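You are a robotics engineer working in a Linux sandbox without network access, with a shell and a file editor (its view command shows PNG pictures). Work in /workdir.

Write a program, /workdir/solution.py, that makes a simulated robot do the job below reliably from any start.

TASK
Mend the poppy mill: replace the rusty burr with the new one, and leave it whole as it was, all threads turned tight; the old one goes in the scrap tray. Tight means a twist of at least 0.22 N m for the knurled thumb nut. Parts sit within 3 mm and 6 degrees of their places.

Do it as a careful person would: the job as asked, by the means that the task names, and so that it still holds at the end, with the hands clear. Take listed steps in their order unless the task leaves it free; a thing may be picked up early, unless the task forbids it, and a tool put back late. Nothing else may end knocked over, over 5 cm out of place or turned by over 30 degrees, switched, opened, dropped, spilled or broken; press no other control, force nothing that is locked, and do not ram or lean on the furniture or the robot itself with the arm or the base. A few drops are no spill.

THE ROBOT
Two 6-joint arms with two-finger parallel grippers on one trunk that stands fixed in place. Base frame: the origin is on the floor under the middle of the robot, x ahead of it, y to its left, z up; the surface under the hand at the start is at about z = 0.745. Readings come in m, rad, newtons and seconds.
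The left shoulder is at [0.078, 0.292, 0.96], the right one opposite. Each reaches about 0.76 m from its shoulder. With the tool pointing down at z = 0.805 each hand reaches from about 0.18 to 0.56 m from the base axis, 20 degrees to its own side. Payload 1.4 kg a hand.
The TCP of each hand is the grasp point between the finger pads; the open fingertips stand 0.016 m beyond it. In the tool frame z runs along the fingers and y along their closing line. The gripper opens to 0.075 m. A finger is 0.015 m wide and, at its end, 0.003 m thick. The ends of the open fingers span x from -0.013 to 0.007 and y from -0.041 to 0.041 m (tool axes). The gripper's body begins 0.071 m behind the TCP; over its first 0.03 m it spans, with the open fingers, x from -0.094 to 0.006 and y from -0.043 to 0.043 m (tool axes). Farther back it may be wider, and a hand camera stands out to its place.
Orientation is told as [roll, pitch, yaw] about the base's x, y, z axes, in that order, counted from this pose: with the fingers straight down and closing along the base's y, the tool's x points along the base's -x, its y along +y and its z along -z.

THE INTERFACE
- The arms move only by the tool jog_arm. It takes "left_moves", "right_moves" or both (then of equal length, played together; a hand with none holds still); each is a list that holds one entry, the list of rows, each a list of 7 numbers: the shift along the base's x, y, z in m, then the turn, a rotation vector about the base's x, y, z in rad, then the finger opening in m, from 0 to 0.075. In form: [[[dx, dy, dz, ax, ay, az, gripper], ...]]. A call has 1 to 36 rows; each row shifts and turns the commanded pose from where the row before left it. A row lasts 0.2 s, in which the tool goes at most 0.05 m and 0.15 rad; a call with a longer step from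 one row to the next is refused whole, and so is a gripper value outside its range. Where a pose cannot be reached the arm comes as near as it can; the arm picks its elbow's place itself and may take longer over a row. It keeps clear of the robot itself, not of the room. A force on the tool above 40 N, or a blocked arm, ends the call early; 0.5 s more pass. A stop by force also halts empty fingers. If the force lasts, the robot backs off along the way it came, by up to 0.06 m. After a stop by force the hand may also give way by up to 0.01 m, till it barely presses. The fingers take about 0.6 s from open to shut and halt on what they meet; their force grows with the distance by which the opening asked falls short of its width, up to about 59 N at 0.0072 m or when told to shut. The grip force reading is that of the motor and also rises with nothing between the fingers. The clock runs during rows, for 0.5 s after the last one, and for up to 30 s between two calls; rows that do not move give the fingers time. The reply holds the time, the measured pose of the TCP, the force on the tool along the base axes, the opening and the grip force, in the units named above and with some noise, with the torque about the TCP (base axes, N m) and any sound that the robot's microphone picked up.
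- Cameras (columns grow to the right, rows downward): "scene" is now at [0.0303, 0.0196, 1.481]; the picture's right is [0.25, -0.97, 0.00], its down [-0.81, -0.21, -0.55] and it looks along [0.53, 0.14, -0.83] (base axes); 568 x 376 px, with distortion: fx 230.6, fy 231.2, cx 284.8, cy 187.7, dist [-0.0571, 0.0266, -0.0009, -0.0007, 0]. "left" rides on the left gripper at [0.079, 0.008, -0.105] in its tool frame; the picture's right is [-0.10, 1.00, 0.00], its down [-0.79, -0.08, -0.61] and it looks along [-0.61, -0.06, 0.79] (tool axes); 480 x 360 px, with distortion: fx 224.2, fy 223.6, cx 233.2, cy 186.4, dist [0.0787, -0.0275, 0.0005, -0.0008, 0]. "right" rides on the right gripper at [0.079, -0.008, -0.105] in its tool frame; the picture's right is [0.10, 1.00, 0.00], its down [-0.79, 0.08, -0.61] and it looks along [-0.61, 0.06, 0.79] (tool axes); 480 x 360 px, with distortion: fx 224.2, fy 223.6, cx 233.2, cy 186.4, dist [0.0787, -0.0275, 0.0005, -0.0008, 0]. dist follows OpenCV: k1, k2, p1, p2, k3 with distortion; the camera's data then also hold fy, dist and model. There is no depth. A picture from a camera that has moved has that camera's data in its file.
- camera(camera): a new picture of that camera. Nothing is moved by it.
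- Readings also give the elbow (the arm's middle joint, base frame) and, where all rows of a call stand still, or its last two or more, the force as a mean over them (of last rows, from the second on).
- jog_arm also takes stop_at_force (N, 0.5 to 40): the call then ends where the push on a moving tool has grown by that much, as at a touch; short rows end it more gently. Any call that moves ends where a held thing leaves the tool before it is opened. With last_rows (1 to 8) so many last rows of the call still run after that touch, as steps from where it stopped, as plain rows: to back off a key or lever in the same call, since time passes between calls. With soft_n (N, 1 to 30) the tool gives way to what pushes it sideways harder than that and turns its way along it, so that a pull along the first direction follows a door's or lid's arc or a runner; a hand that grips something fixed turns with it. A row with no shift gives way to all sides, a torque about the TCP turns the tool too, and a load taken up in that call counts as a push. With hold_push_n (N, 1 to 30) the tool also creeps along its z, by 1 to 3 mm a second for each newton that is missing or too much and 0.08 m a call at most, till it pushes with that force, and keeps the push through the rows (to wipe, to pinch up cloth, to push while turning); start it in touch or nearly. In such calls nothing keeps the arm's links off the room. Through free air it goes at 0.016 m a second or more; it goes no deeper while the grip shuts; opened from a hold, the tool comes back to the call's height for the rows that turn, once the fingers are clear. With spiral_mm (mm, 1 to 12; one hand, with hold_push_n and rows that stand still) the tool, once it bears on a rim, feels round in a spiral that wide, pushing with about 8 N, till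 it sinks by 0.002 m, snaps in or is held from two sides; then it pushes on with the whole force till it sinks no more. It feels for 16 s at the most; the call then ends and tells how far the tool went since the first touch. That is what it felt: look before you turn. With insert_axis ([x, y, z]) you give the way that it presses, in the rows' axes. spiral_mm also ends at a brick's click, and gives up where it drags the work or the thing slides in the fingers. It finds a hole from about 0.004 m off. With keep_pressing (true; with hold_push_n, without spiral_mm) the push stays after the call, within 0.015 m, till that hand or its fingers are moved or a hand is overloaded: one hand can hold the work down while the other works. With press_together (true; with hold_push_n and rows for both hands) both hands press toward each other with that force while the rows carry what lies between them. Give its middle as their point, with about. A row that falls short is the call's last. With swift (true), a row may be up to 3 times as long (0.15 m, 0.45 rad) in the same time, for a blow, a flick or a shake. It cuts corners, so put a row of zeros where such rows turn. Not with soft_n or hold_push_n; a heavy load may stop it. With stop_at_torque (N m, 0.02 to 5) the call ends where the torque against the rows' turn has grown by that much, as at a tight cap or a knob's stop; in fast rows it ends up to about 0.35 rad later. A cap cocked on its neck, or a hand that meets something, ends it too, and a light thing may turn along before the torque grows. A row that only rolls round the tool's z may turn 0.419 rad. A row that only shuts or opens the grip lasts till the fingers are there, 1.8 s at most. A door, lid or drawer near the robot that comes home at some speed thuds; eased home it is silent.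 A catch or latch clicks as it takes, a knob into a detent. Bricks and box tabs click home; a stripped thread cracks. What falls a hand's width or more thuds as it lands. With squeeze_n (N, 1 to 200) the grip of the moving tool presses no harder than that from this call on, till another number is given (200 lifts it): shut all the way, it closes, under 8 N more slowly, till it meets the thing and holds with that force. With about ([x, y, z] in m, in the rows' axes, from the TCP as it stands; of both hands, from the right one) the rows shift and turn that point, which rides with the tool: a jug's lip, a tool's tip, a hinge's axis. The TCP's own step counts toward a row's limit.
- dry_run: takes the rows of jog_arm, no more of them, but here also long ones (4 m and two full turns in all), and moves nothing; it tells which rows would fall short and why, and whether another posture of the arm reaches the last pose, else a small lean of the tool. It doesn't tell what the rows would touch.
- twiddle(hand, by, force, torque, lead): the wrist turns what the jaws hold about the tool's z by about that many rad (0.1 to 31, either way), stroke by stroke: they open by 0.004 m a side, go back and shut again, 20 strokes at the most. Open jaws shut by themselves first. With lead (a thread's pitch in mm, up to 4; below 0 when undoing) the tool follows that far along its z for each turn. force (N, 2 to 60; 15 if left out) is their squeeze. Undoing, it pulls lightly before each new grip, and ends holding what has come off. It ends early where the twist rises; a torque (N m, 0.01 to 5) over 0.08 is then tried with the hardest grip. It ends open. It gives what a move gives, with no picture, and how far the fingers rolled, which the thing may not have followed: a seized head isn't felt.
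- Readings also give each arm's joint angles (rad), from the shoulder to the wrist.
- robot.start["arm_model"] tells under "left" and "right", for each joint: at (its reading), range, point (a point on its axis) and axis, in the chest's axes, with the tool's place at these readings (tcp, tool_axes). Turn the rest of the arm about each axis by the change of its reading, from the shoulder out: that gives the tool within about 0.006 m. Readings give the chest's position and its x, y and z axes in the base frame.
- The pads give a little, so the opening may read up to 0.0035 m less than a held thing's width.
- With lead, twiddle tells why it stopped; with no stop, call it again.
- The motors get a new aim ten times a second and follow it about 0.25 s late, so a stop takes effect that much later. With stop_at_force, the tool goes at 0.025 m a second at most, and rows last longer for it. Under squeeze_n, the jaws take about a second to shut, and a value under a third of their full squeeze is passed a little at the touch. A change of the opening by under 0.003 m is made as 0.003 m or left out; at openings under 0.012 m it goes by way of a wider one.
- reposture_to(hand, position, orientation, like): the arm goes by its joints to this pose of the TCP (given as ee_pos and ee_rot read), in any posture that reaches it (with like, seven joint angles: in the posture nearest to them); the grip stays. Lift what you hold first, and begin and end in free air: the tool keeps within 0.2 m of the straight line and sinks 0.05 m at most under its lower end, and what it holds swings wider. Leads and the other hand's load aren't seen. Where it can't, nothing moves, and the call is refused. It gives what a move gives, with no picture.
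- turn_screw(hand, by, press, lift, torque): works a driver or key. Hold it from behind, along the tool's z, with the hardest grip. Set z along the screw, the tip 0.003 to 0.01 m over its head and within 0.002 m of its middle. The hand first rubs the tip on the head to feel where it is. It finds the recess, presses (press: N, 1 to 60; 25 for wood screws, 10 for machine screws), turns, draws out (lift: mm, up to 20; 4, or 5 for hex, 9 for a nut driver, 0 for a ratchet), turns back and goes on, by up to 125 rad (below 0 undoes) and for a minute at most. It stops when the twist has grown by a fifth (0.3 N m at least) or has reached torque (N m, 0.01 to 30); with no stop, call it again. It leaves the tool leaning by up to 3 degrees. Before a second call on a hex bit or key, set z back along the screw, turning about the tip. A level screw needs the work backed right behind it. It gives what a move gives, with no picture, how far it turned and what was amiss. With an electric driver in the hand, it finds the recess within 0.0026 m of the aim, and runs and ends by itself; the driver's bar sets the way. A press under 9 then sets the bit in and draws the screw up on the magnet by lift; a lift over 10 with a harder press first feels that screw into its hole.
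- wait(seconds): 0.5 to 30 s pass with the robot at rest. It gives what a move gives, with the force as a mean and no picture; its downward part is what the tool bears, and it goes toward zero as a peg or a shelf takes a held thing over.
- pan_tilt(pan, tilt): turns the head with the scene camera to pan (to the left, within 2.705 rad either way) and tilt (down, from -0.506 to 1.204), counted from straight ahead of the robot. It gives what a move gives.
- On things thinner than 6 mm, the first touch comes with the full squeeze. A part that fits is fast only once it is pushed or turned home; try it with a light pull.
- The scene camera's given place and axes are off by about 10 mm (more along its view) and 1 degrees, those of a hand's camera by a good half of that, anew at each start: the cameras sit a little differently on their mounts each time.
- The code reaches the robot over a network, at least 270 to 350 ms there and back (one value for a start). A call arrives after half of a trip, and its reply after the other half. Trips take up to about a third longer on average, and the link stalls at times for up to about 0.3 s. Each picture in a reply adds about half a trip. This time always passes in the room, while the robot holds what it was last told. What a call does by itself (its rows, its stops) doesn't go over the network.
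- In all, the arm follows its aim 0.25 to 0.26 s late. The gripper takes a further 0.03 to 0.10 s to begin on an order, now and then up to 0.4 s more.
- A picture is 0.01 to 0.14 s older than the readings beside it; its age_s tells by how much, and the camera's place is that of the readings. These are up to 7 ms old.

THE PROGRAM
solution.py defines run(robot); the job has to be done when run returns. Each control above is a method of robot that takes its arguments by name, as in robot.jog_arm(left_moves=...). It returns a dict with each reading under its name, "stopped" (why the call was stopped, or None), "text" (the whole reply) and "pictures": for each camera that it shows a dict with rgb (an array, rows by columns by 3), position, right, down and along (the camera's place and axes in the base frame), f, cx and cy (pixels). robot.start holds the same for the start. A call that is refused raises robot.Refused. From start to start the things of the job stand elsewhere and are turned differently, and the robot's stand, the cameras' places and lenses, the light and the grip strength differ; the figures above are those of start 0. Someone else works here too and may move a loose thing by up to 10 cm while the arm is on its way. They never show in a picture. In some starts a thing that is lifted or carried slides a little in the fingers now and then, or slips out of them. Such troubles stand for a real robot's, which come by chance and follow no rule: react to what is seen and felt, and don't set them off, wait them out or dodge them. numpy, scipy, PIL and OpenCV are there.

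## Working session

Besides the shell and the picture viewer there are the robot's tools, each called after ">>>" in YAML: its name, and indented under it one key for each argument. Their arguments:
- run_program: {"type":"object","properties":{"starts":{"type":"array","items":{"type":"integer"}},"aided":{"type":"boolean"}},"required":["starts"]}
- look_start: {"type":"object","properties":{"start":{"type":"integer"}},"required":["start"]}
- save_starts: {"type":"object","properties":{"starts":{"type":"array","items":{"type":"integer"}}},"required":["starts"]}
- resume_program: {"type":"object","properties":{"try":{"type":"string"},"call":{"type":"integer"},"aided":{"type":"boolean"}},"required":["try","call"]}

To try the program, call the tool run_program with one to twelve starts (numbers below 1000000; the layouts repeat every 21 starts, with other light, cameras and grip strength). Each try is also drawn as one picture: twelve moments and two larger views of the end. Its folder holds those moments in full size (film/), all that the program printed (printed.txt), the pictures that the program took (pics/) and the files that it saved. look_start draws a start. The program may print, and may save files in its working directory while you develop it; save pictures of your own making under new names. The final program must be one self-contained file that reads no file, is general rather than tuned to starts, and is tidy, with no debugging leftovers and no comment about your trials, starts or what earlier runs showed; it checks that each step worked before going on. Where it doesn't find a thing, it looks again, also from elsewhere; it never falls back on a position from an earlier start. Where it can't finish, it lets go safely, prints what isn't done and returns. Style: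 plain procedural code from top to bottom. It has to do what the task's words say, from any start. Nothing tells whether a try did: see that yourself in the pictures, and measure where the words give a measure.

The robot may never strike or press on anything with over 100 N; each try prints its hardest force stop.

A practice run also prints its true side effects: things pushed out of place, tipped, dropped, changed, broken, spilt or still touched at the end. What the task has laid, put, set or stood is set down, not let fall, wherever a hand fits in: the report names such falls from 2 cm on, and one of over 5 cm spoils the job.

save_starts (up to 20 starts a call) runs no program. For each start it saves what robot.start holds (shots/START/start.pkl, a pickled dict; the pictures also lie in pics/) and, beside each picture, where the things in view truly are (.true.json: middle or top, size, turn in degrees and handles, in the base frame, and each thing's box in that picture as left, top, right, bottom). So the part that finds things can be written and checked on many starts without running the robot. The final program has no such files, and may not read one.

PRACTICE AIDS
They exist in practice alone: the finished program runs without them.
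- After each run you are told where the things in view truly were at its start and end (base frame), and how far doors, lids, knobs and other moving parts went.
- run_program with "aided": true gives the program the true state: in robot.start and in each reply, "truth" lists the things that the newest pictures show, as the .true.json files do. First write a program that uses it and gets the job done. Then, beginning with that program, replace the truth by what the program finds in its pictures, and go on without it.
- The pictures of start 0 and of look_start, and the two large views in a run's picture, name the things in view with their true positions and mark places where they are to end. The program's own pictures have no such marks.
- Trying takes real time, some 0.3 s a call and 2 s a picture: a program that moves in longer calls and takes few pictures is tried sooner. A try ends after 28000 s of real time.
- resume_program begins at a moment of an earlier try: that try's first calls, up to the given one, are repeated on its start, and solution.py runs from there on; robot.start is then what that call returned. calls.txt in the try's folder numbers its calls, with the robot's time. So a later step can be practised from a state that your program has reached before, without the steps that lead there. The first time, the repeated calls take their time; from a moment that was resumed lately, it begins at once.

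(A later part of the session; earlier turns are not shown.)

```bash
cd /workdir && sed -n 1,400p src/d_steps.py
```

```text
# ---------------------------------------------------------------- finding things

def find_from_head(things):
    for pan, tilt in ((0.1, 0.95), (0.45, 0.9), (-0.3, 0.9), (0.1, 0.75)):
        read(world.robot.pan_tilt(pan=pan, tilt=tilt))
        view = look_from_head()
        for thing in things:
            thing.p = np.array([0.45, 0.05, BOARD_FLOOR * (thing is world.new)])
            score, thing.p, thing.R = sweep(view, thing, (0.21, 0.48))
            if score > 0.55:
                things = [other for other in things if other is not thing]
        if not things:
            return
    raise Trouble("the " + " and the ".join(thing.name for thing in things) + " cannot be found")


def calibrate(arm, thing, height, angles):
    """Look at a thing from several sides (yaw, lean) to learn the arm's errors. Gives the views."""
    views, mounted = [], False
    for number, (yaw, lean) in enumerate(angles * 2):
        gaze(arm, thing.p + 0.25 * height * UP, yaw * DEG * arm.side, lean * DEG, height + (0 if views else 0.035))
        mounted = mounted or calibrate_camera(arm)
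        if mounted:
            view = look(arm)
            views += [view] * sight(arm, view, thing, 0.12 * (number > len(views)))
        if len(views) == len(angles):
            return views
    raise Trouble(f"the {arm.name} camera does not make out the {thing.name}")


def find_crank(views):
    sightings = [(measure_yaw(view, world.hopper, np.pi), yaw_of(world.hopper.R)) for view in views]
    score, yaw = max(sightings)
    if not score:
        raise Trouble("the crank cannot be made out")
    world.crank_yaw, world.hopper.R = yaw, turn(yaw * UP)


def check_mill(arm):
    """A picture that shows the mill where it stood, taken from where the hand is."""
    for _ in range(2):
        view = look(arm)
        if arm.part:
            sight_held(arm, view)
        if sight(arm, view, world.foot):
            return view
    raise Trouble("the mill is not seen where it stood")


def find_on_table(arm, thing):
    """Look for a thing from where the hand is, then from above and from other sides."""
    for yaw, lean, reach in ((None, None, 0.02), (0, 5, 0.12), (60, 0, 0.12), (-60, 0, 0.2)):
        if yaw is not None:
            gaze(arm, thing.p, yaw * DEG, lean * DEG, 0.21)
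        view = look(arm)
        if sight(arm, view, thing, reach):
            return view
    raise Trouble(f"the {thing.name} cannot be found")


# ---------------------------------------------------------------- taking and leaving parts

def grasp(arm, part):
    """Shut the fingers on a part, which settles between them. Tells whether they hold it."""
    set_fingers(arm, 0.0)
    if not -0.0045 < arm.width - part.width < 0.0008:
        set_fingers(arm, opening_for(part))
        return False
    closing, axis = arm.R[:, 1], part.R[:, 2]
    R = turn(np.cross(closing, axis) * (closing @ axis)) @ part.R
    middle = arm.R.T @ (part.p + part.grip * axis - arm.p) * [1, 0, 1]
    arm.hold_R = arm.R.T @ R
    arm.hold_p = middle - part.grip * arm.hold_R[:, 2]
    arm.part, arm.hold_share, arm.checked_at, part.place = part, 0.0, None, "hand"
    set_joints(arm, arm.q)
    return True


def release(arm, place, p):
    """Ease off first, or the hand would shoot on when the fingers open."""
    set_fingers(arm, 0.0)
    part, arm.part, arm.load, arm.checked_at = arm.part, None, 0.0, None
    part.place, part.p, part.R, part.doubt = place, p, turn(yaw_of(part.R) * UP), 3 * MM
    world.stack += [part] * (place == "mill")
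    set_fingers(arm, opening_for(part))


def held_pose(arm, place, yaw):
    """The hand's pose, at a given yaw, that has the held part upright at a place."""
    R = turn((yaw + yaw_of(arm.part.R) - yaw_of(arm.R)) * UP) @ arm.hold_R.T
    return place - R @ arm.hold_p, R


def held_lean(arm):
    axis = arm.hold_R[:, 2]
    return np.arctan2(-axis[0], -axis[2])


def set_down(arm, place, yaw):
    """Lower the held part until it bears on what is under it, let go, and see that it lies there."""
    part = arm.part
    if norm(part.p - place) > 0.02:
        travel(arm, *held_pose(arm, place + 0.012 * UP, yaw))
    go(arm, *held_pose(arm, place - MM * UP, yaw), step=0.008, push=2.5)
    press(arm, 7)
    release(arm, "table", np.r_[part.p[:2], place[2]])
    go(arm, arm.p + (part.bands[-1, 3] - part.grip + 0.03) * UP, arm.R)
    find_on_table(arm, part)


def laying(arm, spot, lean):
    """Choices for the hand that sets down a part held at a lean."""
    return sideways(arm, spot, [lean])[:3] if lean < -12 * DEG else ahead(arm, spot, [lean])


def parking(arm, part, near):
    """Spots and yaws at which the held part can be set down."""
    for spot in free_spots(part, near):
        for yaw, _ in attitudes(arm, part, spot, laying(arm, spot, held_lean(arm))):
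            if not part.extras or norm(spot + 0.07 * heading(yaw + yaw_of(part.R) - yaw_of(arm.R)) - world.foot.p) > 0.2:
                yield spot, yaw


def any_attitude(arm, part):
    """Attitudes in which a part can be taken as it lies, only to lay it somewhere else."""
    choices = ahead(arm, part.p, np.array([26, 32]) * DEG) + ahead(arm, part.p, np.array([12, 0, -15]) * DEG)
    if part.extras:
        choices = [(yaw_of(part.R) + side, lean * DEG) for lean in (0, 10, -10, 20, -20) for side in (0, np.pi)]
    return attitudes(arm, part, part.p, choices)


def pick_up(arm, part, choose):
    """Take a part from the table in an attitude that choose() gives for it as it lies. Where the
    fingers may have caught the board's rim they try again higher. Tells whether there was an attitude."""
    arm.opening, rise = opening_for(part), 0.0
    for _ in range(6):
        choice = next(choose(), None)
        if choice is None:
            return False
        aimed_at, aimed_yaw, R = part.p, yaw_of(part.R), attitude(*choice)
        hover = part.p + (part.bands[-1, 3] + 0.03) * UP
        travel(arm, hover, R)
        view = find_on_table(arm, part)
        if part.marks is not None:
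            R_known = part.R
            measure_yaw(view, part, np.pi if part.extras else np.pi / 2)
            if part.extras and abs(wrap(yaw_of(part.R) - aimed_yaw)) < 7 * DEG:
                part.R = R_known
        if norm(part.p - aimed_at) > 0.015 or abs(wrap(yaw_of(part.R) - aimed_yaw)) > 6 * DEG:
            continue
        if norm(arm.p - hover) > 0.03:
            travel(arm, hover, R)
        reach_down(arm, part.p + (part.grip + rise) * UP, R)
        if grasp(arm, part):
            go(arm, arm.p + 0.015 * UP, arm.R, step=0.01, free=False)
            return True
        rise = min(rise + 0.002, 0.004) * (part.p[2] > 0)
    raise Trouble(f"the {part.name} cannot be picked up")


# ---------------------------------------------------------------- taking the mill apart

def above_seat(part):
    return world.foot.p + min(part.p[2] + part.grip + 0.03, AXLE_TOP + 0.012 + part.grip) * UP


def grip_on_mill(part):
    """Grip the topmost part of the mill. Gives the yaw at which the hand can lift it."""
    arm = world.left
    yaw, lean = mill_attitude(part)
    arm.opening = opening_for(part)
    for _ in range(3):
        travel(arm, above_seat(part), attitude(yaw, lean))
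        view = check_mill(arm)
        if part.marks is not None and not part.extras:
            measure_yaw(view, part, np.pi / 2)
        go_exactly(arm, part.p + part.grip * UP, attitude(yaw, lean), MM, step=0.015)
        if grasp(arm, part):
            world.stack.pop()
            return yaw
    raise Trouble(f"the {part.name} cannot be gripped")


def loosen(part):
    """Raise the gripped part a little, pulling harder by steps. Tells whether it came."""
    arm, height = world.left, part.p[2]
    pose = held_pose(arm, world.foot.p + (height + 0.008) * UP, yaw_of(arm.R))
    for pull in (12, 18) if part is world.cap else (4, 8, 12):
        go(arm, *pose, step=0.004, push=-pull)
        if part.p[2] < height + 0.005 and pull > 4:
            rock(arm, -pull)
        if part.p[2] > height + 0.005:
            return True
    return False


def pull_off(part):
    """Lift the topmost part off the axle. Tells whether it came; if not, it is let go again."""
    arm, place = world.left, part.p
    yaw = grip_on_mill(part)
    note_yaws(part)
    if not loosen(part):
        release(arm, "mill", place)
        return False
    lift_clear(part, yaw)
    check_mill(arm)
    return True


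def lift_clear(part, yaw):
    arm = world.left
    for pull in (0, 3, 7, 18 if part is world.cap else 9):
        go(arm, *held_pose(arm, world.foot.p + (AXLE_TOP + 0.009) * UP, yaw), step=0.015, push=-pull, free=False)
        if part.p[2] > AXLE_TOP + 0.002:
            return
    raise Trouble(f"the {part.name} does not come off")


def note_yaws(part):
    """A part on the mill tells how its pins or holes have turned its neighbour. The runner's pins
    show that more exactly than the hopper's loose crank."""
    if part is world.hopper:
        world.hopper_yaw, world.runner.R = yaw_of(part.R), turn(yaw_of(part.R) * UP)
    if part is world.runner:
        play = wrap(yaw_of(part.R) - world.hopper_yaw, np.pi)
        world.hopper.R = turn(play * (abs(play) < 10 * DEG) * UP) @ world.hopper.R
        world.hopper_yaw = yaw_of(part.R)
    if part is world.old:
        world.foot.R = turn(yaw_of(part.R) * UP)


def park(part, near):
    arm = world.left
    set_down(arm, *first(parking(arm, part, near), f"park the {part.name}"))


def nut_strokes():
    """The yaws between which the hand can swing round the nut, and the lean that this takes."""
    arm, p = world.left, world.foot.p + 0.146 * UP
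    out = bearing(arm, p)
    options = ((out - span * DEG, out + span * DEG, lean * DEG) for span in (105, 90, 75, 60, 45) for lean in (0, 8, 14, 20, 26)
               if all(joints_for(arm, p + rise * UP, attitude(out + share * span * DEG, lean * DEG))[1] > 0.04
                      for share, rise in ((0, 0.025), (1, 0), (-1, 0), (0.5, 0), (-0.5, 0))))
    return first(options, "turn the nut")


def swing(arm, p, yaw, lean, swing_step, **options):
    """Turn the hand about an upright axis through a point."""
    out = bearing(arm, p)
    path = [arm.q]
    for share in np.linspace(0, 1, 13)[1:]:
        between = (1 - share) * (out + wrap(yaw_of(arm.R) - out)) + share * yaw
        path.append(joints_for(arm, p, attitude(between, lean), path[-1])[0])
    drive(arm, pace(arm, path, 0.06, swing_step), swift=True, **options)


def grip_nut(yaw, lean):
    """Swing the open hand to a yaw and shut it on the nut. The hand aims off by as much as it
    missed the nut before."""
    arm, nut = world.left, world.nut
    p = nut.p + NUT_GRIP * UP
    set_fingers(arm, 0.062)
    if abs(wrap(yaw - yaw_of(arm.R))) > 0.1:
        swing(arm, p + world.nut_aim, yaw, lean, 0.42, free=False)
        world.nut_aim = np.clip(world.nut_aim + 0.8 * (p - arm.p), -0.008, 0.008)
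    if norm(p - arm.p) > 0.003:
        go_exactly(arm, p, attitude(yaw, lean), 0.002)
    set_fingers(arm, 0.0)
    if abs(arm.width - nut.width) > 0.004:
        raise Trouble("the nut is not between the fingers")


def reach_nut(lean):
    arm = world.left
    arm.opening = 0.062
    R = attitude(bearing(arm, world.nut.p), lean)
    travel(arm, world.foot.p + 0.165 * UP, R)
    check_mill(arm)
    go(arm, world.nut.p + NUT_GRIP * UP, R, step=0.015)
    world.nut_aim = np.zeros(3)


def unscrew(turns):
    arm, nut = world.left, world.nut
    low, high, lean = nut_strokes()
    reach_nut(lean)
    stroke = (high - low) / (2 * np.pi)
    for _ in range(int(np.ceil(turns / stroke))):
        grip_nut(low, lean)
        nut.p = np.r_[nut.p[:2], min(nut.p[2] + stroke * PITCH, nut.seat + FREE_TURNS * PITCH)]
        swing(arm, nut.p + NUT_GRIP * UP, high, lean, 0.3, free=False)
    set_fingers(arm, opening_for(nut))


def take_off(part):
    """Take the topmost part off the mill and leave it on the table."""
    if part.place == "mill":
        if part is world.nut and part.p[2] < part.seat + FREE_TURNS * PITCH - 1e-6:
            unscrew(FREE_TURNS + 0.3 - (part.p[2] - part.seat) / PITCH)
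        if not pull_off(part):
            if part is world.nut:
                part.p = part.p - PITCH * UP
            raise Trouble(f"the {part.name} does not come loose")
    if part.place == "hand" and part is world.old:
        set_down(world.left, *first(handover_spots(), "hand over the rusty burr"))
    if part.place == "hand":
        park(part, world.foot.p - 0.12 * heading(bearing(world.left, world.foot.p)))


# ---------------------------------------------------------------- the rusty burr

def tray_attitude(leans, spare):
    """An attitude in which the right hand reaches over the scrap tray with a length to spare."""
    arm = world.right
    p = world.tray.p + 0.06 * UP + spare * heading(bearing(arm, world.tray.p))
    return first((choice for choice in ahead(arm, p, leans) if joints_for(arm, p, attitude(*choice))[1] > 0.03),
                 "reach the scrap tray")


def tray_lean():
    return tray_attitude(np.array([24, 30, 36, 42]) * DEG, 0.025)[1]


def handover_spots():
    """Spots, with the left hand's yaw, where that hand can leave the rusty burr and the right one can take it."""
    left, right = world.left, world.right
    left_lean, right_lean = held_lean(left) if left.part else -20 * DEG, tray_lean()
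    for spot in free_spots(world.old, world.handover):
        if any(attitudes(right, world.old, spot, ahead(right, spot, [right_lean]))):
            for yaw, _ in attitudes(left, world.old, spot, laying(left, spot, left_lean)):
                yield spot, yaw


def take_over_rusty_burr():
    """Get the rusty burr into the right hand. Where that cannot reach it, the left one brings it nearer."""
    left, right, burr = world.left, world.right, world.old
    for _ in range(2):
        rest(left)
        calibrate(right, burr, 0.09, [(0, 10), (-30, 25)])
        gaze(right, world.tray.p, 0, 20 * DEG, 0.12)
        find_on_table(right, world.tray)
        if pick_up(right, burr, lambda: attitudes(right, burr, burr.p, ahead(right, burr.p, [tray_lean()]))):
            sight_held(right, look(right))
            return
        rest(right)
        if pick_up(left, burr, lambda: any_attitude(left, burr)):
            set_down(left, *first(handover_spots(), "hand over the rusty burr"))
    raise Trouble("the right hand cannot reach the rusty burr")


def scrap_rusty_burr():
    arm, burr, tray = world.right, world.old, world.tray
    if not in_tray(burr):
        take_over_rusty_burr()
        for _ in range(4):
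            aimed_at, yaw = tray.p, tray_attitude([held_lean(arm)], 0.0)[0]
            travel(arm, *held_pose(arm, tray.p + 0.045 * UP, yaw))
            find_on_table(arm, tray)
            if norm(tray.p - aimed_at) < 0.015:
                break
        go_exactly(arm, *held_pose(arm, tray.p + 0.016 * UP, yaw), 1.5 * MM, step=0.02)
        set_down(arm, tray.p + TRAY_FLOOR * UP, yaw)
    if not in_tray(burr):
        raise Trouble("the rusty burr is not in the scrap tray")
    burr.place = "tray"
    rest(arm)


# ---------------------------------------------------------------- building the mill up

def keyed_yaw(part):
    """The yaw that a part has to have on the mill, and the turn after which it looks the same."""
    if part is world.new:
        return yaw_of(world.foot.R), np.pi
    if part is world.runner:
        return world.crank_yaw, np.pi
    if part is world.hopper:
        return yaw_of(world.runner.R), 2 * np.pi
    return None


def fetch(part, yaw, lean):
    """Pick a part up so that it suits the mill with the hand in the given attitude. Where it
    cannot be taken like that as it lies, first lay it somewhere better."""
    arm, key = world.left, keyed_yaw(part)

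    def suitable():
        choices = sideways(arm, part.p, [lean])
        if key:
            choices = [(yaw + yaw_of(part.R) - key[0] + extra + slack * DEG, lean)
                       for slack in (0, 5, -5) for extra in np.arange(0, 6, key[1])]
            choices.sort(key=lambda choice: wrap(choice[0] - bearing(arm, part.p)) < 0)
        return attitudes(arm, part, part.p, choices if part.p[0] < 0.46 else [])

    def better_spots():
        for spot in free_spots(part, part.p):
            for next_yaw, _ in attitudes(arm, part, spot, sideways(arm, spot, [lean])[:2]):
                choices = ahead(arm, spot, [held_lean(arm)])
```

```bash
cd /workdir && sed -n '401,$p' src/d_steps.py
```

```text
                if key:
                    lay = next_yaw - yaw + key[0] - yaw_of(part.R) + yaw_of(arm.R)
                    choices = [(lay + extra, held_lean(arm)) for extra in np.arange(0, 6, key[1])]
                for lay_yaw, _ in attitudes(arm, part, spot, choices):
                    yield spot, lay_yaw

    for _ in range(3):
        if pick_up(arm, part, suitable):
            return
        if not pick_up(arm, part, lambda: any_attitude(arm, part)):
            break
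        view = look(arm)
        if sight_held(arm, view) and part is world.new:
            measure_held_yaw(view)
        set_down(arm, *first(better_spots(), f"lay the {part.name} within reach"))
    raise Trouble(f"the {part.name} is out of reach")


def measure_held_yaw(view):
    arm = world.left
    if measure_yaw(view, arm.part, 15 * DEG):
        arm.hold_R = arm.R.T @ arm.part.R


def thread_on(part, yaw):
    """Get the held part over the tip of the axle: look at both, then feel round the best guess."""
    arm, foot = world.left, world.foot
    radius = part.bands[:, 2].max()
    offsets = [(radius + 0.014) * heading(yaw)] + [(radius + 0.025) * heading(yaw + side * np.pi / 2) for side in (1, -1)]
    poses = [held_pose(arm, foot.p + offset + (AXLE_TOP + 0.009) * UP, yaw) for offset in offsets + [np.zeros(3)]]
    travel(arm, *first((pose for pose in poses if joints_for(arm, *pose)[1] > 0.01), "reach the axle"))
    view = check_mill(arm)
    if part is world.new:
        measure_yaw(masked(view, [part, altered(mill_shape(), bands=mill_shape().bands[-1:])]), foot, 15 * DEG)
    if part in (world.new, world.runner):
        measure_held_yaw(view)
    above = (AXLE_TOP + 0.006) * UP
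    go(arm, *held_pose(arm, foot.p + above + 0.002 * UP, yaw), step=0.02)
    for offset in np.r_[np.zeros((2, 3)), circle(6) * 1.7 * MM, circle(10) * 3.2 * MM]:
        for _ in range(2):
            check_mill(arm)
            miss = foot.p + offset + above - part.p
            if norm(miss) > 0.005 or norm(part.R[:2, 2]) > 2 * DEG:
                go(arm, *held_pose(arm, foot.p + offset + above, yaw), step=0.01)
            nudge(arm, arm.p + foot.p + offset + above - part.p, 0.5 * MM, 2.5 * MM)
            if norm(miss[:2]) < 0.004:
                break
        for _ in range(4):
            height = part.p[2]
            dip(arm, max(height - AXLE_TOP, 0) + 0.007, push=2.5)
            if part.p[2] > height - MM or part.p[2] < AXLE_TOP - 0.005:
                break
        if part.p[2] < AXLE_TOP - 0.005:
            return
        dip(arm, part.p[2] - above[2], push=-1)
    raise Trouble(f"the {part.name} does not go onto the axle")


def lower(height, yaw):
    """Slide the held part down the axle, to about a height, till it bears on something."""
    arm = world.left
    if arm.part.p[2] > height + 0.016:
        go(arm, *held_pose(arm, world.foot.p + (height + 0.008) * UP, yaw), step=0.015, free=False)
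    go(arm, *held_pose(arm, world.foot.p + height * UP, yaw), step=0.004, push=3)
    press(arm, 8)


def try_on_pins(seat, yaw):
    """Hold the part above its pins, turn it to a yaw and work it down. Gives the height at which it stays."""
    arm, above = world.left, world.foot.p + (seat + PIN + 0.008) * UP
    rising = arm.part.p[2] < above[2]
    go(arm, *held_pose(arm, above, yaw_of(arm.R)), step=0.005 if rising else 0.015, push=-3 * rising, free=False)
    go(arm, *held_pose(arm, above, yaw), free=False)
    lower(seat + 0.002, yaw)
    rock(arm, 12)
    press(arm, 8)
    return arm.part.p[2]


def drop_onto_pins(seat, yaw):
    """The held part is first set on top of its pins, turned out of line, so that the drop onto them
    can be told from that height."""
    arm, above = world.left, world.foot.p + (seat + PIN + 0.008) * UP
    rooms = {extra: joints_for(arm, *held_pose(arm, above, yaw + extra * DEG))[1] for extra in (0, 3, -3, 6, -6, 9, -9, 14, -14)}
    on_pins = try_on_pins(seat, yaw + max((14, -14), key=rooms.get) * DEG)
    for extra in (extra * DEG for extra, room in rooms.items() if room > -0.03):
        height = try_on_pins(seat, yaw + extra)
        if height < on_pins - 0.6 * PIN:
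            return
        on_pins = max(on_pins, height)
    raise Trouble(f"the {arm.part.name} does not drop onto its pins")


def slide_home(part, seat):
    arm, key = world.left, keyed_yaw(part)
    yaw = yaw_of(arm.R) + (wrap(key[0] - yaw_of(part.R), key[1]) if key else 0)
    if part in (world.new, world.hopper):
        return drop_onto_pins(seat, yaw)
    lower(seat, yaw)
    for push in (16, 24, 30):
        if part.p[2] < seat + 0.006 and (part is not world.cap or world.cap_fast):
            return
        rock(arm, push)
    raise Trouble(f"the {part.name} does not go home")


def put_on(part):
    """Put a part on the mill. One that has slipped down the axle is gripped there and set home."""
    arm = world.left
    seat = part.seat + (FREE_TURNS * PITCH if part is world.nut else 0)
    if part.place == "mill":
        grip_on_mill(part)
    else:
        yaw, lean = mill_attitude(part)
        fetch(part, yaw, lean)
        thread_on(part, yaw)
    slide_home(part, seat)
    release(arm, "mill", world.foot.p + seat * UP)
    go(arm, above_seat(part), arm.R, step=0.02)
    view = check_mill(arm)
    if part is world.runner:
        part.R = turn(world.crank_yaw * UP)
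        measure_yaw(view, part, 20 * DEG)


def twist(arm):
    """The clockwise torque on what the hand holds, from how far the wrist falls short of its aim."""
    return STIFFNESS[5] * (arm.side * (arm.q + arm.bias - arm.command)[5] - arm.friction[5])


def screw_down():
    arm, nut = world.left, world.nut
    low, high, lean = nut_strokes()
    reach_nut(lean)
    turns = FREE_TURNS - (nut.p[2] - nut.seat) / PITCH
    while turns < FREE_TURNS + 3:
        grip_nut(high, lean)
        yaw, felt = high, 0.0
        while yaw > low + 0.01:
            safe = 2 * np.pi * (FREE_TURNS - 0.9 - turns)
            step = min(yaw - low, 0.25 if felt > 0.16 else max(safe, 0.8))
            yaw, turns = yaw - step, turns + step / (2 * np.pi)
            nut.p = np.r_[nut.p[:2], max(nut.p[2] - PITCH * step / (2 * np.pi), nut.seat)]
            swing(arm, nut.p + NUT_GRIP * UP, yaw, lean, 0.3, free=False)
            if turns > FREE_TURNS - 1:
                send(arm, [arm.command])
            felt = twist(arm)
            if felt > TWIST and turns > FREE_TURNS - 1:
                nut.p = world.foot.p + nut.seat * UP
                set_fingers(arm, opening_for(nut))
                return
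    raise Trouble("the nut does not get tight")


def finish():
    gaze(world.left, world.foot.p + 0.08 * UP, 0, 15 * DEG, 0.2)
    check_mill(world.left)
    rest(world.left)


# ---------------------------------------------------------------- when a step goes wrong

def on_axle(part):
    return norm((part.p - world.foot.p)[:2]) < 0.007 and part.p[2] < AXLE_TOP


def empty_hand(arm):
    """Set down what the hand holds, open it and take it out of the way."""
    if arm.part and on_axle(arm.part):
        lift_clear(arm.part, yaw_of(arm.R))
    if arm.part:
        set_down(arm, *first(parking(arm, arm.part, arm.p), f"set down the {arm.part.name}"))
    set_fingers(arm, max(arm.width, 0.062))
    rest(arm)


def find_mill():
    """Look at the mill afresh, as it may have been moved or turned."""
    arm = world.left
    gaze(arm, world.foot.p + 0.05 * UP, 0, 10 * DEG, 0.22)
    view = find_on_table(arm, world.foot)
    if world.hopper.place == "mill":
        find_crank([view])


def find_lost(part):
    """Find a part that has slipped out of the fingers, under where that happened."""
    arm = world.left if part.p[1] > -0.05 else world.right
    part.place, part.R, part.doubt = "table", turn(yaw_of(part.R) * UP), 0.02
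    part.p = np.r_[part.p[:2], 0.0]
    gaze(arm, part.p, 0, 5 * DEG, 0.21)
    find_on_table(arm, part)
    rest(arm)


def recover():
    """Get back to a known state, with the hands empty and every part found."""
    for part in world.things:
        if part.place == "lost" and on_axle(part):
            part.place, part.R = "mill", turn(yaw_of(part.R) * UP)
            part.p = world.foot.p + (part.seat + FREE_TURNS * PITCH * (part is world.nut)) * UP
            world.stack.append(part)
    for arm in sorted((world.left, world.right), key=lambda arm: arm.part is None):
        empty_hand(arm)
    if world.crank_yaw is not None:
        find_mill()
    for part in world.things:
        if part.place == "lost":
            find_lost(part)


# ---------------------------------------------------------------- the job

def set_up(robot):
    world.robot = robot
    world.left, world.right = make_arm(robot.start, "left", 1), make_arm(robot.start, "right", -1)
    make_things()
    read(robot.start)
    for arm in (world.left, world.right):
        arm.command = arm.q
        p, R, _ = forward(arm, arm.q)
        view = make_view(robot.start["pictures"][arm.name])
        arm.camera_p, arm.camera_R = R.T @ (view.p - p) - GRIP_POINT, R.T @ view.R
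        arm.stated_camera_R = arm.camera_R


def survey():
    rest(world.right)
    rest(world.left)
    world.crank_yaw = None
    find_from_head([world.foot, world.new, world.tray])
    world.foot.R, world.new.doubt, world.tray.doubt = np.eye(3), 0.015, 0.015
    move_mill(world.foot.p)
    world.board = world.new.p
    find_crank(calibrate(world.left, world.foot, 0.195, [(0, 10), (-55, 12), (-105, -12), (50, 12), (105, -20)]))
    world.handover = np.array([0.3, -0.08, 0.0])
    world.handover = first(handover_spots(), "hand over the rusty burr")[0]


def plan():
    """The steps of the job, each with what it acts on and the words for it."""
    parts = [world.runner, world.hopper, world.collar, world.nut, world.cap]
    steps = [(survey, [], "finding the things")]
    steps += [(take_off, [part], f"taking off the {part.name}") for part in parts[::-1] + [world.old]]
    steps += [(scrap_rusty_burr, [], "putting the rusty burr in the scrap tray")]
    steps += [(put_on, [part], f"putting on the {part.name}") for part in [world.new] + parts]
    steps.insert(-1, (screw_down, [], "turning the nut tight"))
    return steps + [(finish, [], "checking the mill")]


def attempt(step, parts):
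    """Do a step, up to four times. Tells whether it worked."""
    for number in range(4):
        try:
            if number:
                recover()
            step(*parts)
            return True
        except (Trouble, world.robot.Refused, np.linalg.LinAlgError) as trouble:
            print(f"Trouble: {trouble}.")
    return False


def give_up(undone):
    print("Not done: " + ", ".join(undone) + ".")
    for arm in (world.left, world.right):
        try:
            empty_hand(arm)
        except (Trouble, world.robot.Refused, np.linalg.LinAlgError) as trouble:
            print(f"The {arm.name} hand is not clear: {trouble}.")


def run(robot):
    set_up(robot)
    steps = plan()
    for number, (step, parts, _) in enumerate(steps):
        if not attempt(step, parts):
            give_up([words for _, _, words in steps[number:]])
            return
    print("The mill is mended and the rusty burr is in the scrap tray.")
```

```bash
cd /workdir && cat dev.py go.sh hooks.py ed.py && cat mock.py
```

```text
"""development harness: builds sol.py, records, keeps checkpoints, replays and logs"""
import sys,os,pickle,importlib.util,traceback,time,glob
import numpy as np, cv2
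from scipy.spatial.transform import Rotation as Rot
np.set_printoptions(precision=1,suppress=True,linewidth=220)
def source(): return ''.join(open(f).read() for f in sorted(glob.glob('/workdir/src/*.py')))
def load(text=None):
    path='/tmp/sol_%d.py'%os.getpid()
    open(path,'w').write(text or source())
    spec=importlib.util.spec_from_file_location('sol',path); m=importlib.util.module_from_spec(spec); spec.loader.exec_module(m); return m
class End(BaseException): pass
class Refused(Exception): pass
def folder(run): return glob.glob(f'/workdir/runs/{run}*')[0]
def records(folder):
    out=[]
    with open(folder+'/rec.pkl','rb') as f:
        while True:
            try: out.append(pickle.load(f))
            except Exception: return out
def pack(r):
    r=dict(r); r['pictures']={k:{**p,'rgb':cv2.imencode('.png',p['rgb'],[cv2.IMWRITE_PNG_COMPRESSION,1])[1]} for k,p in r.get('pictures',{}).items()}; return r
def unpack(r):
    r=dict(r); r['pictures']={k:{**p,'rgb':cv2.imdecode(p['rgb'],1)} for k,p in r.get('pictures',{}).items()}; return r
class Robot:
    """live, or replaying a record whose first entry is call n0"""
    def __init__(s,live=None,old=None,n0=0,save=None):
        s.live=live; s.old=old; s.n=s.n0=n0; s.f=open(save,'wb') if save else None
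        s.Refused=live.Refused if live else Refused; s.truth={}; s.seen={}; s.t=0; s.last=None; s.log=print
        s.start=unpack(old[0][2]) if old else live.start; s.put('start',{'n0':n0},s.start)
    def put(s,k,kw,r):
        if s.f: pickle.dump((k,kw,pack(r)),s.f); s.f.flush()
        s.t=r.get('time_s',s.t); s.reply=r
        if 'left_width' in r: s.last=r
        if r.get('pictures'):
            s.seen={t['name']:t for t in r.get('truth',[]) if 'centre' in t}; s.truth.update(s.seen)
    def spy(s):
        if s.live and s.spying: r=s.live.camera(camera='scene'); s.n+=1; s.put('spy',{},r); return True
    spying=False
    def __getattr__(s,k):
        def call(**kw):
            if s.live: r=getattr(s.live,k)(**kw)
            else:
                while s.n+1-s.n0<len(s.old) and s.old[s.n+1-s.n0][0]=='spy': s.n+=1
                if s.n+1-s.n0>=len(s.old): raise End('end of record')
                k0,kw0,r=s.old[s.n+1-s.n0]
                if k0!=k or any((h+'_moves' in kw)!=(h+'_moves' in kw0) for h in('left','right')): raise End(f'replay diverges at {s.n+1}: {k0} vs {k}')
                r=unpack(r)
            s.n+=1; s.put(k,kw,r)
            x=' | '.join(l for l in r.get('text','').split('\n') if l and not l.startswith(('time_s','left_','right_','chest','head pan','left j','right j','stops so')))
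            if k=='jog_arm' and (r['stopped'] or x): s.log('  !!',x[:260])
            return r
        return call
def save_state(sol,r,index,path):
    w={k:v for k,v in vars(sol.world).items() if k!='robot'}; pickle.dump(dict(world=w,index=index,n=r.n,truth=r.truth),open(path,'wb'))
STATE=('p','R','place','left_at')
def load_state(sol,r,path):
    """the saved state, with the constants of the present code"""
    st=pickle.load(open(path,'rb')); W=sol.world; start=pickle.load(open('/workdir/shots/0/start.pkl','rb'))
    class R0: pass
    R0.start=start; sol.set_up(R0); fresh=dict(vars(W)); vars(W).update(st['world']); W.robot=r; r.truth={**st['truth'],**r.truth}
    for k,v in fresh.items():
        if hasattr(v,'bands'):
            old=getattr(W,k); vars(old).update({a:b for a,b in vars(v).items() if a not in STATE and (a in CONST or a not in vars(old))})
        elif hasattr(v,'side'):
            old=getattr(W,k); vars(old).update({a:b for a,b in vars(v).items() if a not in vars(old) or a in('low','high')})
    if 'doubt' not in vars(pickle.load(open(path,'rb'))['world']['old']):
        for t in W.things:
            if t.place=='table' and t is not W.foot: t.doubt=.015 if t in(W.new,W.tray) else .003; t.p=np.r_[t.p[:2],.006*(t is W.new)]
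    return st['index']
CONST=('bands','hue','seat','grip','width','bore','marks','power','weight','extras')
def play(sol,r,f,state=None,main=None,keep=True,until=None,draw=None,data=None,stop=None):
    import hooks
    first=load_state(sol,r,state) if state else 0
    hooks.install(sol,r,f,draw,stop,data); plan,attempt=sol.plan,sol.attempt; count=[first]
    def counted(step,parts):
        if keep: save_state(sol,r,count[0],f'state_{r.n}.pkl')
        if until is not None and count[0]>=until: raise End(f'before step {until}')
        r.log('=== step',count[0]); count[0]+=1; return attempt(step,parts)
    sol.attempt=counted; sol.plan=lambda:plan()[first:]
    if state: sol.set_up=lambda robot:None
    try: (main or (lambda sol,r:sol.run(r)))(sol,r)
    except End as e: print('End',e); print('End',e,file=f)
    except Exception as e: traceback.print_exc(file=f,limit=-3); print('EXC',repr(e)[:200])
    f.flush()
def run(robot,resume=None,main=None,patch=None,spy=False,**options):
    text=source(); open('sol.py','w').write(text); sol=load(text); t=time.time()
    r=Robot(robot,None,resume[1] if resume else 0,'rec.pkl')
    r.spying=spy
    if patch: patch(sol,r)
    play(sol,r,open('log.txt','w'),resume and f'{folder(resume[0])}/state_{resume[1]}.pkl',main,**options)
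    print('calls',r.n,'t',r.t,'real',round(time.time()-t))
#!/bin/bash
# go.sh 'arguments of dev.run'
printf "import sys\nsys.path.insert(0,'/workdir')\nimport dev\n$2\ndef run(robot):\n    dev.run(robot,$1)\n" > /workdir/solution.py
import numpy as np, cv2, os, re
from dev import End
TRUE={'rusty burr':'rusty burr','new burr':'new burr','runner':'dark runner','hopper':'brass hopper','collar':'thrust collar','nut':'knurled thumb nut','cap':'axle cap','mill':'poppy mill foot','scrap tray':'scrap tray'}
HALF={'rusty burr':6,'new burr':6,'runner':10,'hopper':23.5,'collar':6,'nut':7,'cap':8,'mill':76,'scrap tray':11}
def install(sol,r,f,draw=None,stop=None,data=None):
    sol.print=lambda *a:(print(r.n,*a),print(r.n,'PRINT',*a,file=f,flush=True))
    W=sol.world; depth=[0]
    def log(*a): print(re.sub(r'(?<=\[) +| +(?=\])','',re.sub(' +',' ',' '.join(map(str,[r.n,round(r.t),*a])))),file=f,flush=True)
    r.log=log; sol.log=log
    def name(x):
        if hasattr(x,'name'): return x.name
        if isinstance(x,np.ndarray) and x.shape==(3,): return str((x*1000).round())
        if isinstance(x,(float,np.floating)): return '%.3f'%x
        return str(x) if isinstance(x,(int,str)) else ''
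    def vs(thing):
        if thing is None or thing.p is None or W.foot.p is None: return ''
        c=(thing.p+thing.R[:,2]*HALF[thing.name]/1000-W.foot.p)*1000; s=f'{thing.name} {c} yaw={np.degrees(sol.yaw_of(thing.R)):.1f}'+(f' tilt={np.degrees(thing.R[:2,2])}' if thing.place=='hand' else '')
        t=r.seen.get(TRUE[thing.name]); m=r.truth.get('poppy mill foot')
        if t and m and r.reply.get('pictures'): s+=f" ERR={c-(np.array(t['centre'])-np.r_[m['centre'][:2],.745])*1000} true {t['yaw']:.0f},{t['tilt']}"
        return s
    def armst(a): return f'p={(a.p-(W.foot.p if W.foot.p is not None else 0))*1000} yaw={np.degrees(sol.yaw_of(a.R)):.0f} w={a.width*1000:.1f}'
    def wrap(n,after=None,enter=False):
        if not hasattr(sol,n): return
        fn=getattr(sol,n)
        def g(*a,**k):
            if enter: log('>',n,*[name(x) for x in a]); depth[0]+=1
            if stop and stop==(n,*[name(x) for x in a][:len(stop)-1]): raise End('stop at %s'%(stop,))
            try: out=fn(*a,**k)
            except Exception as e:
                if enter: log('EXC',repr(e))
                raise
            finally: depth[0]-=enter
            if after: after(out,*a,**k)
            return out
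        setattr(sol,n,g)
    last={}
    def on_refine(out,view,edges_at,doubt,change,windows): last.update(view=view,edges=edges_at(out[0]),out=out,doubt=doubt)
    def pic(tag,extra=None):
        if draw and 'view' in last:
            v,e=last['view'],last['edges']; im=v.rgb[:,:,::-1].copy(); im[v.mask>0]=im[v.mask>0]*.8+[40,0,0]
            im=cv2.resize(np.clip(im,0,255).astype(np.uint8),None,fx=3,fy=3,interpolation=cv2.INTER_CUBIC)
            uv=e.uv if extra is None else extra
            for u,w in uv:
                if abs(u)<2000 and abs(w)<2000: cv2.circle(im,(int((u+.5)*24-4),int((w+.5)*24-4)),8,(0,255,255) if extra is None else (255,0,255),-1,cv2.LINE_AA,3)
            c=np.clip((np.percentile(uv,5,0)+np.percentile(uv,95,0))*1.5,0,[1440,1080]) if len(uv) else [720,540]; h=int(np.clip(np.ptp(uv,axis=0).max()*1.5+40,120,540)) if len(uv) else 540
            if im.shape[1]==1440:
                x0=int(np.clip(c[0]-h,0,1440-2*h)); y0=int(np.clip(c[1]-h,0,1080-2*h)); im=cv2.resize(cv2.rotate(im[y0:y0+2*h,x0:x0+2*h],cv2.ROTATE_180),(480,480),interpolation=cv2.INTER_AREA if h>240 else cv2.INTER_CUBIC)
            cv2.imwrite(f'{draw}/{r.n:03d}_{tag}.png',im)
    def res():
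        if 'out' not in last: return ''
        c,d,s=last['out']; return f"share={s:.2f} n={len(last['edges'].uv)} d={c[:3]*1000}{np.degrees(c[3:])}"
    def keep(kind,thing,view,arm=None):
        if data is not None and 'view' in last: data.append(dict(kind=kind,n=r.n,view=last['view'],thing=sol.SimpleNamespace(**vars(thing)),mill=W.foot.p,truth=dict(r.seen),arm=arm and sol.SimpleNamespace(**vars(arm)),out=last['out'],doubt=last['doubt']))
    def on_sight(out,arm,view,thing,reach=0):
        mill=thing is W.foot
        log('mill' if mill else 'table',out,res(),last.get('sweep',''),'|',vs(arm.part if mill else thing)); pic('mill' if mill else 'table')
        if out: keep('mill' if mill else 'table',sol.mill_shape() if mill else thing,view,arm)
        last.clear()
    def on_held(out,arm,view):
        log('held',out,res(),'hold',arm.hold_p*1000,'lean %.1f'%np.degrees(sol.held_lean(arm))); pic('held')
        if out: keep('held',arm.part,view,arm)
        last.clear()
    def on_table(out,view,thing,*a):
        log('table',out,res(),last.get('sweep',''),vs(thing)); pic('table')
        if out: keep('table',thing,view)
        last.clear()
    def on_yaw(out,view,thing,span):
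        log('yaw',out,vs(thing)); last.update(view=view,edges=None); pic('yaw_'+thing.name[:3],sol.pixels(view,thing.p+thing.marks[0]@thing.R.T)); last.clear()
    def on_sweep(out,view,thing,reach):
        last['sweep']='sweep=%.2f'%out[0]
        if view.mask.shape[1]!=480:
            t=r.truth.get(TRUE[thing.name]); log('head',thing.name,'%.2f'%out[0],out[1]*1000,t and (out[1][:2]-t['centre'][:2])*1000)
    def on_cam(out,arm): log('camera',out,res(),arm.camera_p*1000); pic('fingers'); last.clear()
    wrap('refine',on_refine); wrap('sweep',on_sweep); wrap('sight',on_sight); wrap('sight_held',on_held); wrap('sight_on_table',on_table); wrap('measure_yaw',on_yaw); wrap('calibrate_camera',on_cam)
    def on_drive(out,arm,path,push=0,**k):
        p=sol.true_pose(arm,path[-1])[0]; log('drive'+(f' push {push}' if push else ''),armst(arm),'miss',(arm.p-p)*1000,'' if not arm.part else f'z={arm.part.p[2]*1000:.1f}',f'F={r.last[arm.name+"_wrist_force"][2]}' if push else '')
    wrap('drive',on_drive); wrap('nudge',lambda o,arm,p,*a,**k:log('nudge miss',(arm.p-p)*1000)); wrap('set_fingers',lambda o,arm,g:log('fingers',g,armst(arm)))
    def on_press(out,arm,push):
        if r.spy(): log('spy',vs(arm.part),'mill yaw',r.truth['poppy mill foot']['yaw'])
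    wrap('press',on_press)
    wrap('twist',lambda o,arm:log('twist %.2f'%o,'Tz',r.last['left_ft_torque'][2]))
    for n in('survey','calibrate','pull_off','park','set_down','unscrew','scrap_rusty_burr','pick_up','put_on','fetch','thread_on','slide_home','screw_down','find_on_table','find_from_head','recover','finish','take_off','find_mill','find_lost'): wrap(n,enter=True)
import glob
def rep(old,new,count=1):
    hits=[f for f in sorted(glob.glob('/workdir/src/*.py')) if old in open(f).read()]
    n=sum(open(f).read().count(old) for f in hits)
    assert n==count or (count==0 and n),(n,old[:70])
    for f in hits:
        s=open(f).read().replace(old,new); open(f,'w').write(s)
def func(name,new):
    import re
    for f in sorted(glob.glob('/workdir/src/*.py')):
        s=open(f).read(); m=re.search(r'^def '+name+r'\(.*?(?=^\S|\Z)',s.replace('\n','\n'),re.S|re.M)
        if m:
            a=m.start(); m2=re.search(r'^\S',s[a+1:],re.M); k=s.index('\n',a); m2=re.search(r'^\S',s[k:],re.M); b=k+m2.start() if m2 else len(s)
            open(f,'w').write(s[:a]+(new.strip('\n')+('\n\n\n' if m2 else '\n') if new.strip() else '')+s[b:]); return
    raise KeyError(name)
"""kinematic mock: planning over layouts"""
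import sys,dev,pickle,numpy as np,time,traceback
from lay import LAY
from types import SimpleNamespace as NS
def layout(k,rng,jitter):
    T=LAY[k]; g=lambda n,d:(np.array(T[n]['centre'][:2]),np.radians(T[n]['yaw'])) if n in T else (np.array(d),0.)
    L=dict(foot=g('poppy mill foot',0),new=g('new burr',[.53,.35]),tray=g('scrap tray',[.57,-.09]))
    return {n:(p+rng.uniform(-jitter,jitter,2),y+rng.uniform(-jitter,jitter)*10) for n,(p,y) in L.items()}
def mock(k,seed,jitter=.01,verbose=False):
    sol=dev.load(); W=sol.world; rng=np.random.default_rng(seed*100+k); L=layout(k,rng,jitter); out=[]; n=[0]; step=['']; UP=sol.UP
    class R: start=pickle.load(open(f'/workdir/shots/{k}/start.pkl','rb')); Refused=dev.Refused
    sol.set_up(R); bias=np.r_[rng.normal(0,.012,2),0]; true={}
    def note(*a):
        s=step[0]+': '+' '.join(map(str,a))
        if not out or out[-1].split('@')[0]!=s.split('@')[0]: out.append(s)
    def check(arm,p,Rr):
        hand=p+np.r_[sol.BODY,sol.both_fingers(sol.subdivide(np.r_[sol.FINGER,sol.FINGER_ROOT],3)[0],arm.width)]@Rr.T
        pts=hand
        if arm.part: pts=np.r_[hand,p+(arm.hold_p+np.concatenate([sol.cone_points(m,b) for m,b in sol.cones(arm.part)])@arm.hold_R.T)@Rr.T]
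        real=hand-bias
        if (real[real[:,2]<.115,0]<.148).any(): note('stand','@',(p*1000).round())
        if hand[:,2].min()<.0005: note('table','@',(hand[:,2].min()*1000).round(1))
        if W.board is None: return
        for t in W.things:
            if t.place!='table' or np.linalg.norm((t.p-p)[:2])<(.02 if t is not W.foot else .008): continue
            s=sol.mill_shape() if t is W.foot else t
            cyl=np.array([[*(s.p+s.R@m)[:2],max(b[0],b[2]),s.p[2]+b[3]] for m,b in sol.cones(s)]); c=sol.clearance(pts,cyl)
            if c<.002: note('hits',t.name,'@',round(c*1000),(p*1000).round())
        if W.crank_yaw is not None and W.hopper.place=='mill':
            s=sol.mill_shape(); m,b=s.extras[-1]; c=sol.clearance(hand,np.array([[*(s.p+m)[:2],b[0],b[3]]]))
            if c<.002: note('hits knob','@',round(c*1000))
        other=W.right if arm is W.left else W.left; d=np.linalg.norm(other.p-p)
        if d<.25: note('near other hand','@',round(d*1000))
    def drive(arm,path,push=0,free=True,**o):
        n[0]+=1+len(path)*.2+.1
        if len(path)>35: note('long',len(path))
        for q in path:
            if (q<arm.low-.0).any() or (q>arm.high+.04*(np.arange(6)==2)).any(): note('range','@',q.round(2).tolist())
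            for s in(.5,1): p,Rr,_=sol.true_pose(arm,arm.q+s*(q-arm.q)); check(arm,p,Rr)
            sol.set_joints(arm,q); arm.width=arm.part.width if arm.part else (arm.opening or arm.width)
        arm.load=arm.part.weight if arm.part and push<=0 else 0; sol.set_joints(arm,arm.q); arm.command=arm.q
    def nudge(arm,p,*a,**k): n[0]+=2.5; sol.set_joints(arm,sol.joints_for(arm,p,arm.R,arm.q)[0])
    def fingers(arm,g):
        n[0]+=1.8; arm.opening=min(g,.075); arm.width=arm.opening
        if not g:
            t=min((t for t in W.things[2:] if t.p is not None),key=lambda t:np.linalg.norm(t.p+t.grip*UP-arm.p)); arm.width=t.width
    def head(things):
        for nme,(p,y) in L.items():
            t=getattr(W,nme); true[t.name]=(np.r_[p,.006*(nme=='new')]+bias,y); t.p=true[t.name][0]+np.r_[rng.normal(0,.006,2),0]*(nme!='foot')
        true['hopper']=(None,L['foot'][1]+rng.uniform(-.05,.05))
        for a in(W.left,W.right): a.errors=a.errors+rng.normal(size=33)*sol.ERROR_SPREAD*.6*(np.arange(33)<18); a.errors[18:21]=bias; a.errors[20]=sol.true_pose(a,a.q)[0][2]*0; sol.set_joints(a,a.q)
    def sight(arm,view,t,reach=0):
        if t is not W.foot: t.p=true[t.name][0]+np.r_[rng.normal(0,.0015,2),0]
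        v=NS(focus=np.array([224,224]),centre=np.array([233,186]),dist=np.zeros(5)); sol.place_view(arm,v); uv=sol.pixels(v,t.p[None]+.01*UP)[0]
        if not(10<uv[0]<470 and 10<uv[1]<350): note('not in view',t.name,'@',uv.round())
        return True
    def yaw(view,t,span):
        if t.name in true and t.place!='hand' and t is not W.foot: t.R=sol.turn((sol.yaw_of(t.R)+sol.wrap(true[t.name][1]+rng.normal(0,.02)-sol.yaw_of(t.R),2*np.pi if t.extras else np.pi))*UP)
        return .5
    release=sol.release
    def rel(arm,place,p):
        t=arm.part; release(arm,place,p); true[t.name]=(p+np.r_[rng.normal(0,.003,2),0],sol.yaw_of(t.R)+rng.normal(0,.02))
        if verbose: print('   ',t.name,place,(p*1000).round(),'yaw',round(np.degrees(sol.yaw_of(arm.R))),'rel',round(np.degrees(sol.wrap(sol.yaw_of(arm.R)-sol.bearing(arm,p)))),'lean',round(np.degrees(np.arcsin(arm.R[:,2]@sol.heading(sol.yaw_of(arm.R))))),np.round(arm.q,2).tolist())
        if place=='table' and step[0].startswith('putting on'): relays.append(t.name[:3])
    def look(arm): n[0]+=.6; return NS()
    relays=[]; sol.LOAD_SAG=sol.LOAD_SAG*0
    vars(sol).update(drive=drive,nudge=nudge,set_fingers=fingers,press=lambda a,p:None,find_from_head=head,sight=sight,measure_yaw=yaw,look=look,sight_held=lambda a,v:True,calibrate_camera=lambda a:True,release=rel,masked=lambda v,t:v,send=lambda *a,**k:None,
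        twist=lambda a:.5*(W.nut.p[2]<=W.nut.seat+1e-6))
    ok=True; t0=time.time()
    for f,parts,words in sol.plan():
        step[0]=words
        try: f(*parts)
        except sol.Trouble as e: out.append(f'FAIL {words}: {e} '+' < '.join(x.name for x in traceback.extract_tb(e.__traceback__)[:0:-1])); ok=False; break
    return ok,f'{k}/{seed} mill {(L["foot"][0]*1000).round()} {"ok" if ok else "FAILED"} t={n[0]:.0f} cpu={time.time()-t0:.0f} relays={relays}'+''.join('\n      '+s for s in out)
if __name__=='__main__':
    if sys.argv[1]=='v': print(mock(int(sys.argv[2]),int(sys.argv[3]),verbose=True)[1])
    else:
        from multiprocessing import Pool
        with Pool(2) as P:
            res=P.starmap(mock,[(k,s) for s in range(int(sys.argv[1]),int(sys.argv[2])) for k in range(20)])
        for ok,t in res:
            if '\n' in t or len(sys.argv)>3: print(t)
        print(sum(ok for ok,_ in res),'of',len(res))
```

```bash
cd /workdir && ls runs | tail -20 && cat replay.py refit.py jumps.py
```

```text
025_start0
026_start0
027_start0
028_start0
029_start0
030_start0
031_start0
032_start0
033_start1
033_start12
033_start15
033_start17
033_start2
033_start3
033_start4
033_start5
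033_start6
033_start7
033_start8
033_start9
import sys,os,shutil,dev
def replay(run,at=None,draw=None,out=None,data=None,own=False,patch=None):
    folder=dev.folder(run); sol=dev.load(open(folder+'/sol.py').read() if own else None); old=dev.records(folder); n0=old[0][1].get('n0',0); at=n0 if at is None else at
    r=dev.Robot(None,old[at-n0:],at)
    if draw: shutil.rmtree(draw,ignore_errors=True); os.makedirs(draw)
    if patch: patch(sol,r)
    dev.play(sol,r,open(out or '/tmp/replay.txt','w'),at and f'{folder}/state_{at}.pkl',keep=False,draw=draw,data=data); return sol
if __name__=='__main__': replay(sys.argv[1],int(sys.argv[2]) if len(sys.argv)>2 and sys.argv[2].isdigit() else None,'/workdir/d',own='own' in sys.argv)
"""re-run the sightings of a recorded run with the present vision code (motion is taken from the record)"""
import sys,os,shutil,dev,hooks,numpy as np
def refit(run,draw=None,out=None,data=None,at=None):
    fo=dev.folder(run); own=open(fo+'/sol.py').read(); new=dev.source(); cut=lambda s:(s.index('# ---------------------------------------------------------------- pictures'),s.index('# ---------------------------------------------------------------- choosing attitudes'))
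    a,b=cut(own); c,d=cut(new); sol=dev.load(own[:a]+new[c:d]+own[b:]); old=dev.records(fo); n0=old[0][1].get('n0',0); at=at or n0; r=dev.Robot(None,old[at-n0:],at)
    if draw: shutil.rmtree(draw,ignore_errors=True); os.makedirs(draw)
    dev.play(sol,r,open(out or '/tmp/replay.txt','w'),at and f'{fo}/state_{at}.pkl',keep=False,draw=draw,data=data)
if __name__=='__main__': refit(sys.argv[1],'/workdir/d',at=int(sys.argv[2]) if len(sys.argv)>2 else None)
import sys; sys.path.insert(0,'/workdir')
import dev,numpy as np,glob
for f in sorted(glob.glob(f'runs/{sys.argv[1]}*')):
    R=dev.records(f); last={}; near={}; hands=None
    for i,(k,kw,r) in enumerate(R):
        if 'left_ee_pos' in r:
            hands=[np.array(r[h+'_ee_pos']) for h in('left','right')]
        if r.get('pictures'):
            for t in r.get('truth',[]):
                if 'centre' in t and t['name'] not in('mill crank',):
                    c=np.array(t['centre']); n=t['name']
                    if n in last and np.linalg.norm(c-last[n][1])>0.004 and (near.get(n,9)>0.05 or n in('poppy mill foot','scrap tray','spares board')): print(f[5:],n,last[n][0],'->',i,(last[n][1]*1000).round(),((c-last[n][1])*1000).round(),'nearest hand',round(near.get(n,9),3))
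                    last[n]=(i,c); near[n]=9
        for n,(j,c) in last.items(): near[n]=min([near[n]]+[np.linalg.norm(h-c) for h in hands])
```

```bash
cd /workdir && ls runs/033_start2 | head -30; for s in 1 2 3 4 5 6 7 8 9 12 15 17; do echo "== $s"; cat runs/033_start$s/printed.txt | cut -c1-200; done
```

```text
calls.txt
film
film.png
log.txt
pics
printed.txt
rec.pkl
sol.py
solution.py
state_0.pkl
state_116.pkl
state_132.pkl
state_15.pkl
state_151.pkl
state_185.pkl
state_217.pkl
state_268.pkl
state_30.pkl
state_96.pkl
== 1
337 Trouble: the collar does not go home.
396 Trouble: the nut does not go home.
572 The mill is mended and the rusty burr is in the scrap tray.
calls 572 t 1009.5 real 2370
== 2
87 Trouble: the nut slipped out of the fingers.
107 Trouble: the collar slipped out of the fingers.
142 Trouble: the runner slipped out of the fingers.
159 Trouble: the rusty burr slipped out of the fingers.
272 Trouble: the runner is out of reach.
278 Trouble: the runner is out of reach.
284 Trouble: the runner is out of reach.
290 Trouble: the runner is out of reach.
290 Not done: putting on the runner, putting on the hopper, putting on the collar, putting on the nut, turning the nut tight, putting on the cap, checking the mill.
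calls 294 t 547.2 real 1009
== 3
121 Trouble: the hopper slipped out of the fingers.
494 The mill is mended and the rusty burr is in the scrap tray.
calls 494 t 874.8 real 1933
== 4
537 The mill is mended and the rusty burr is in the scrap tray.
calls 537 t 953.6 real 2099
== 5
299 Trouble: the hopper cannot be picked up.
535 The mill is mended and the rusty burr is in the scrap tray.
calls 535 t 923.0 real 2130
== 6
165 Trouble: the hopper cannot be found.
314 Trouble: the hopper cannot be found.
328 Trouble: the hopper cannot be found.
342 Trouble: the hopper cannot be found.
356 Trouble: the hopper cannot be found.
356 Not done: putting on the hopper, putting on the collar, putting on the nut, turning the nut tight, putting on the cap, checking the mill.
calls 360 t 639.4 real 1243
== 7
96 Trouble: the nut slipped out of the fingers.
110 Trouble: the nut cannot be found.
125 Trouble: the collar slipped out of the fingers.
141 Trouble: the hopper slipped out of the fingers.
227 Trouble: the right arm was stopped.
241 Trouble: the rusty burr cannot be found.
257 Trouble: the right camera does not make out the rusty burr.
273 Trouble: the right camera does not make out the rusty burr.
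273 Not done: putting the rusty burr in the scrap tray, putting on the new burr, putting on the runner, putting on the hopper, putting on the collar, putting on the nut, turning the nut tight, putting
calls 277 t 530.4 real 987
== 8
530 The mill is mended and the rusty burr is in the scrap tray.
calls 530 t 938.6 real 2150
== 9
600 The mill is mended and the rusty burr is in the scrap tray.
calls 600 t 1031.4 real 2398
== 12
195 Trouble: the left arm was stopped.
220 Trouble: the left arm was stopped.
266 Trouble: the left arm was stopped.
284 Trouble: the left hand cannot reach.
284 Not done: taking off the nut, taking off the collar, taking off the hopper, taking off the runner, taking off the rusty burr, putting the rusty burr in the scrap tray, putting on the new burr, put
284 The left hand is not clear: the left hand cannot reach.
calls 286 t 487.4 real 935
== 15
351 Trouble: the hopper does not drop onto its pins.
435 Trouble: the hopper does not drop onto its pins.
666 The mill is mended and the rusty burr is in the scrap tray.
calls 666 t 1141.8 real 2726
== 17
358 Trouble: the hopper cannot be picked up.
384 Trouble: the hopper cannot be picked up.
410 Trouble: the hopper cannot be picked up.
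436 Trouble: the hopper cannot be picked up.
436 Not done: putting on the hopper, putting on the collar, putting on the nut, turning the nut tight, putting on the cap, checking the mill.
calls 440 t 796.7 real 1543
```

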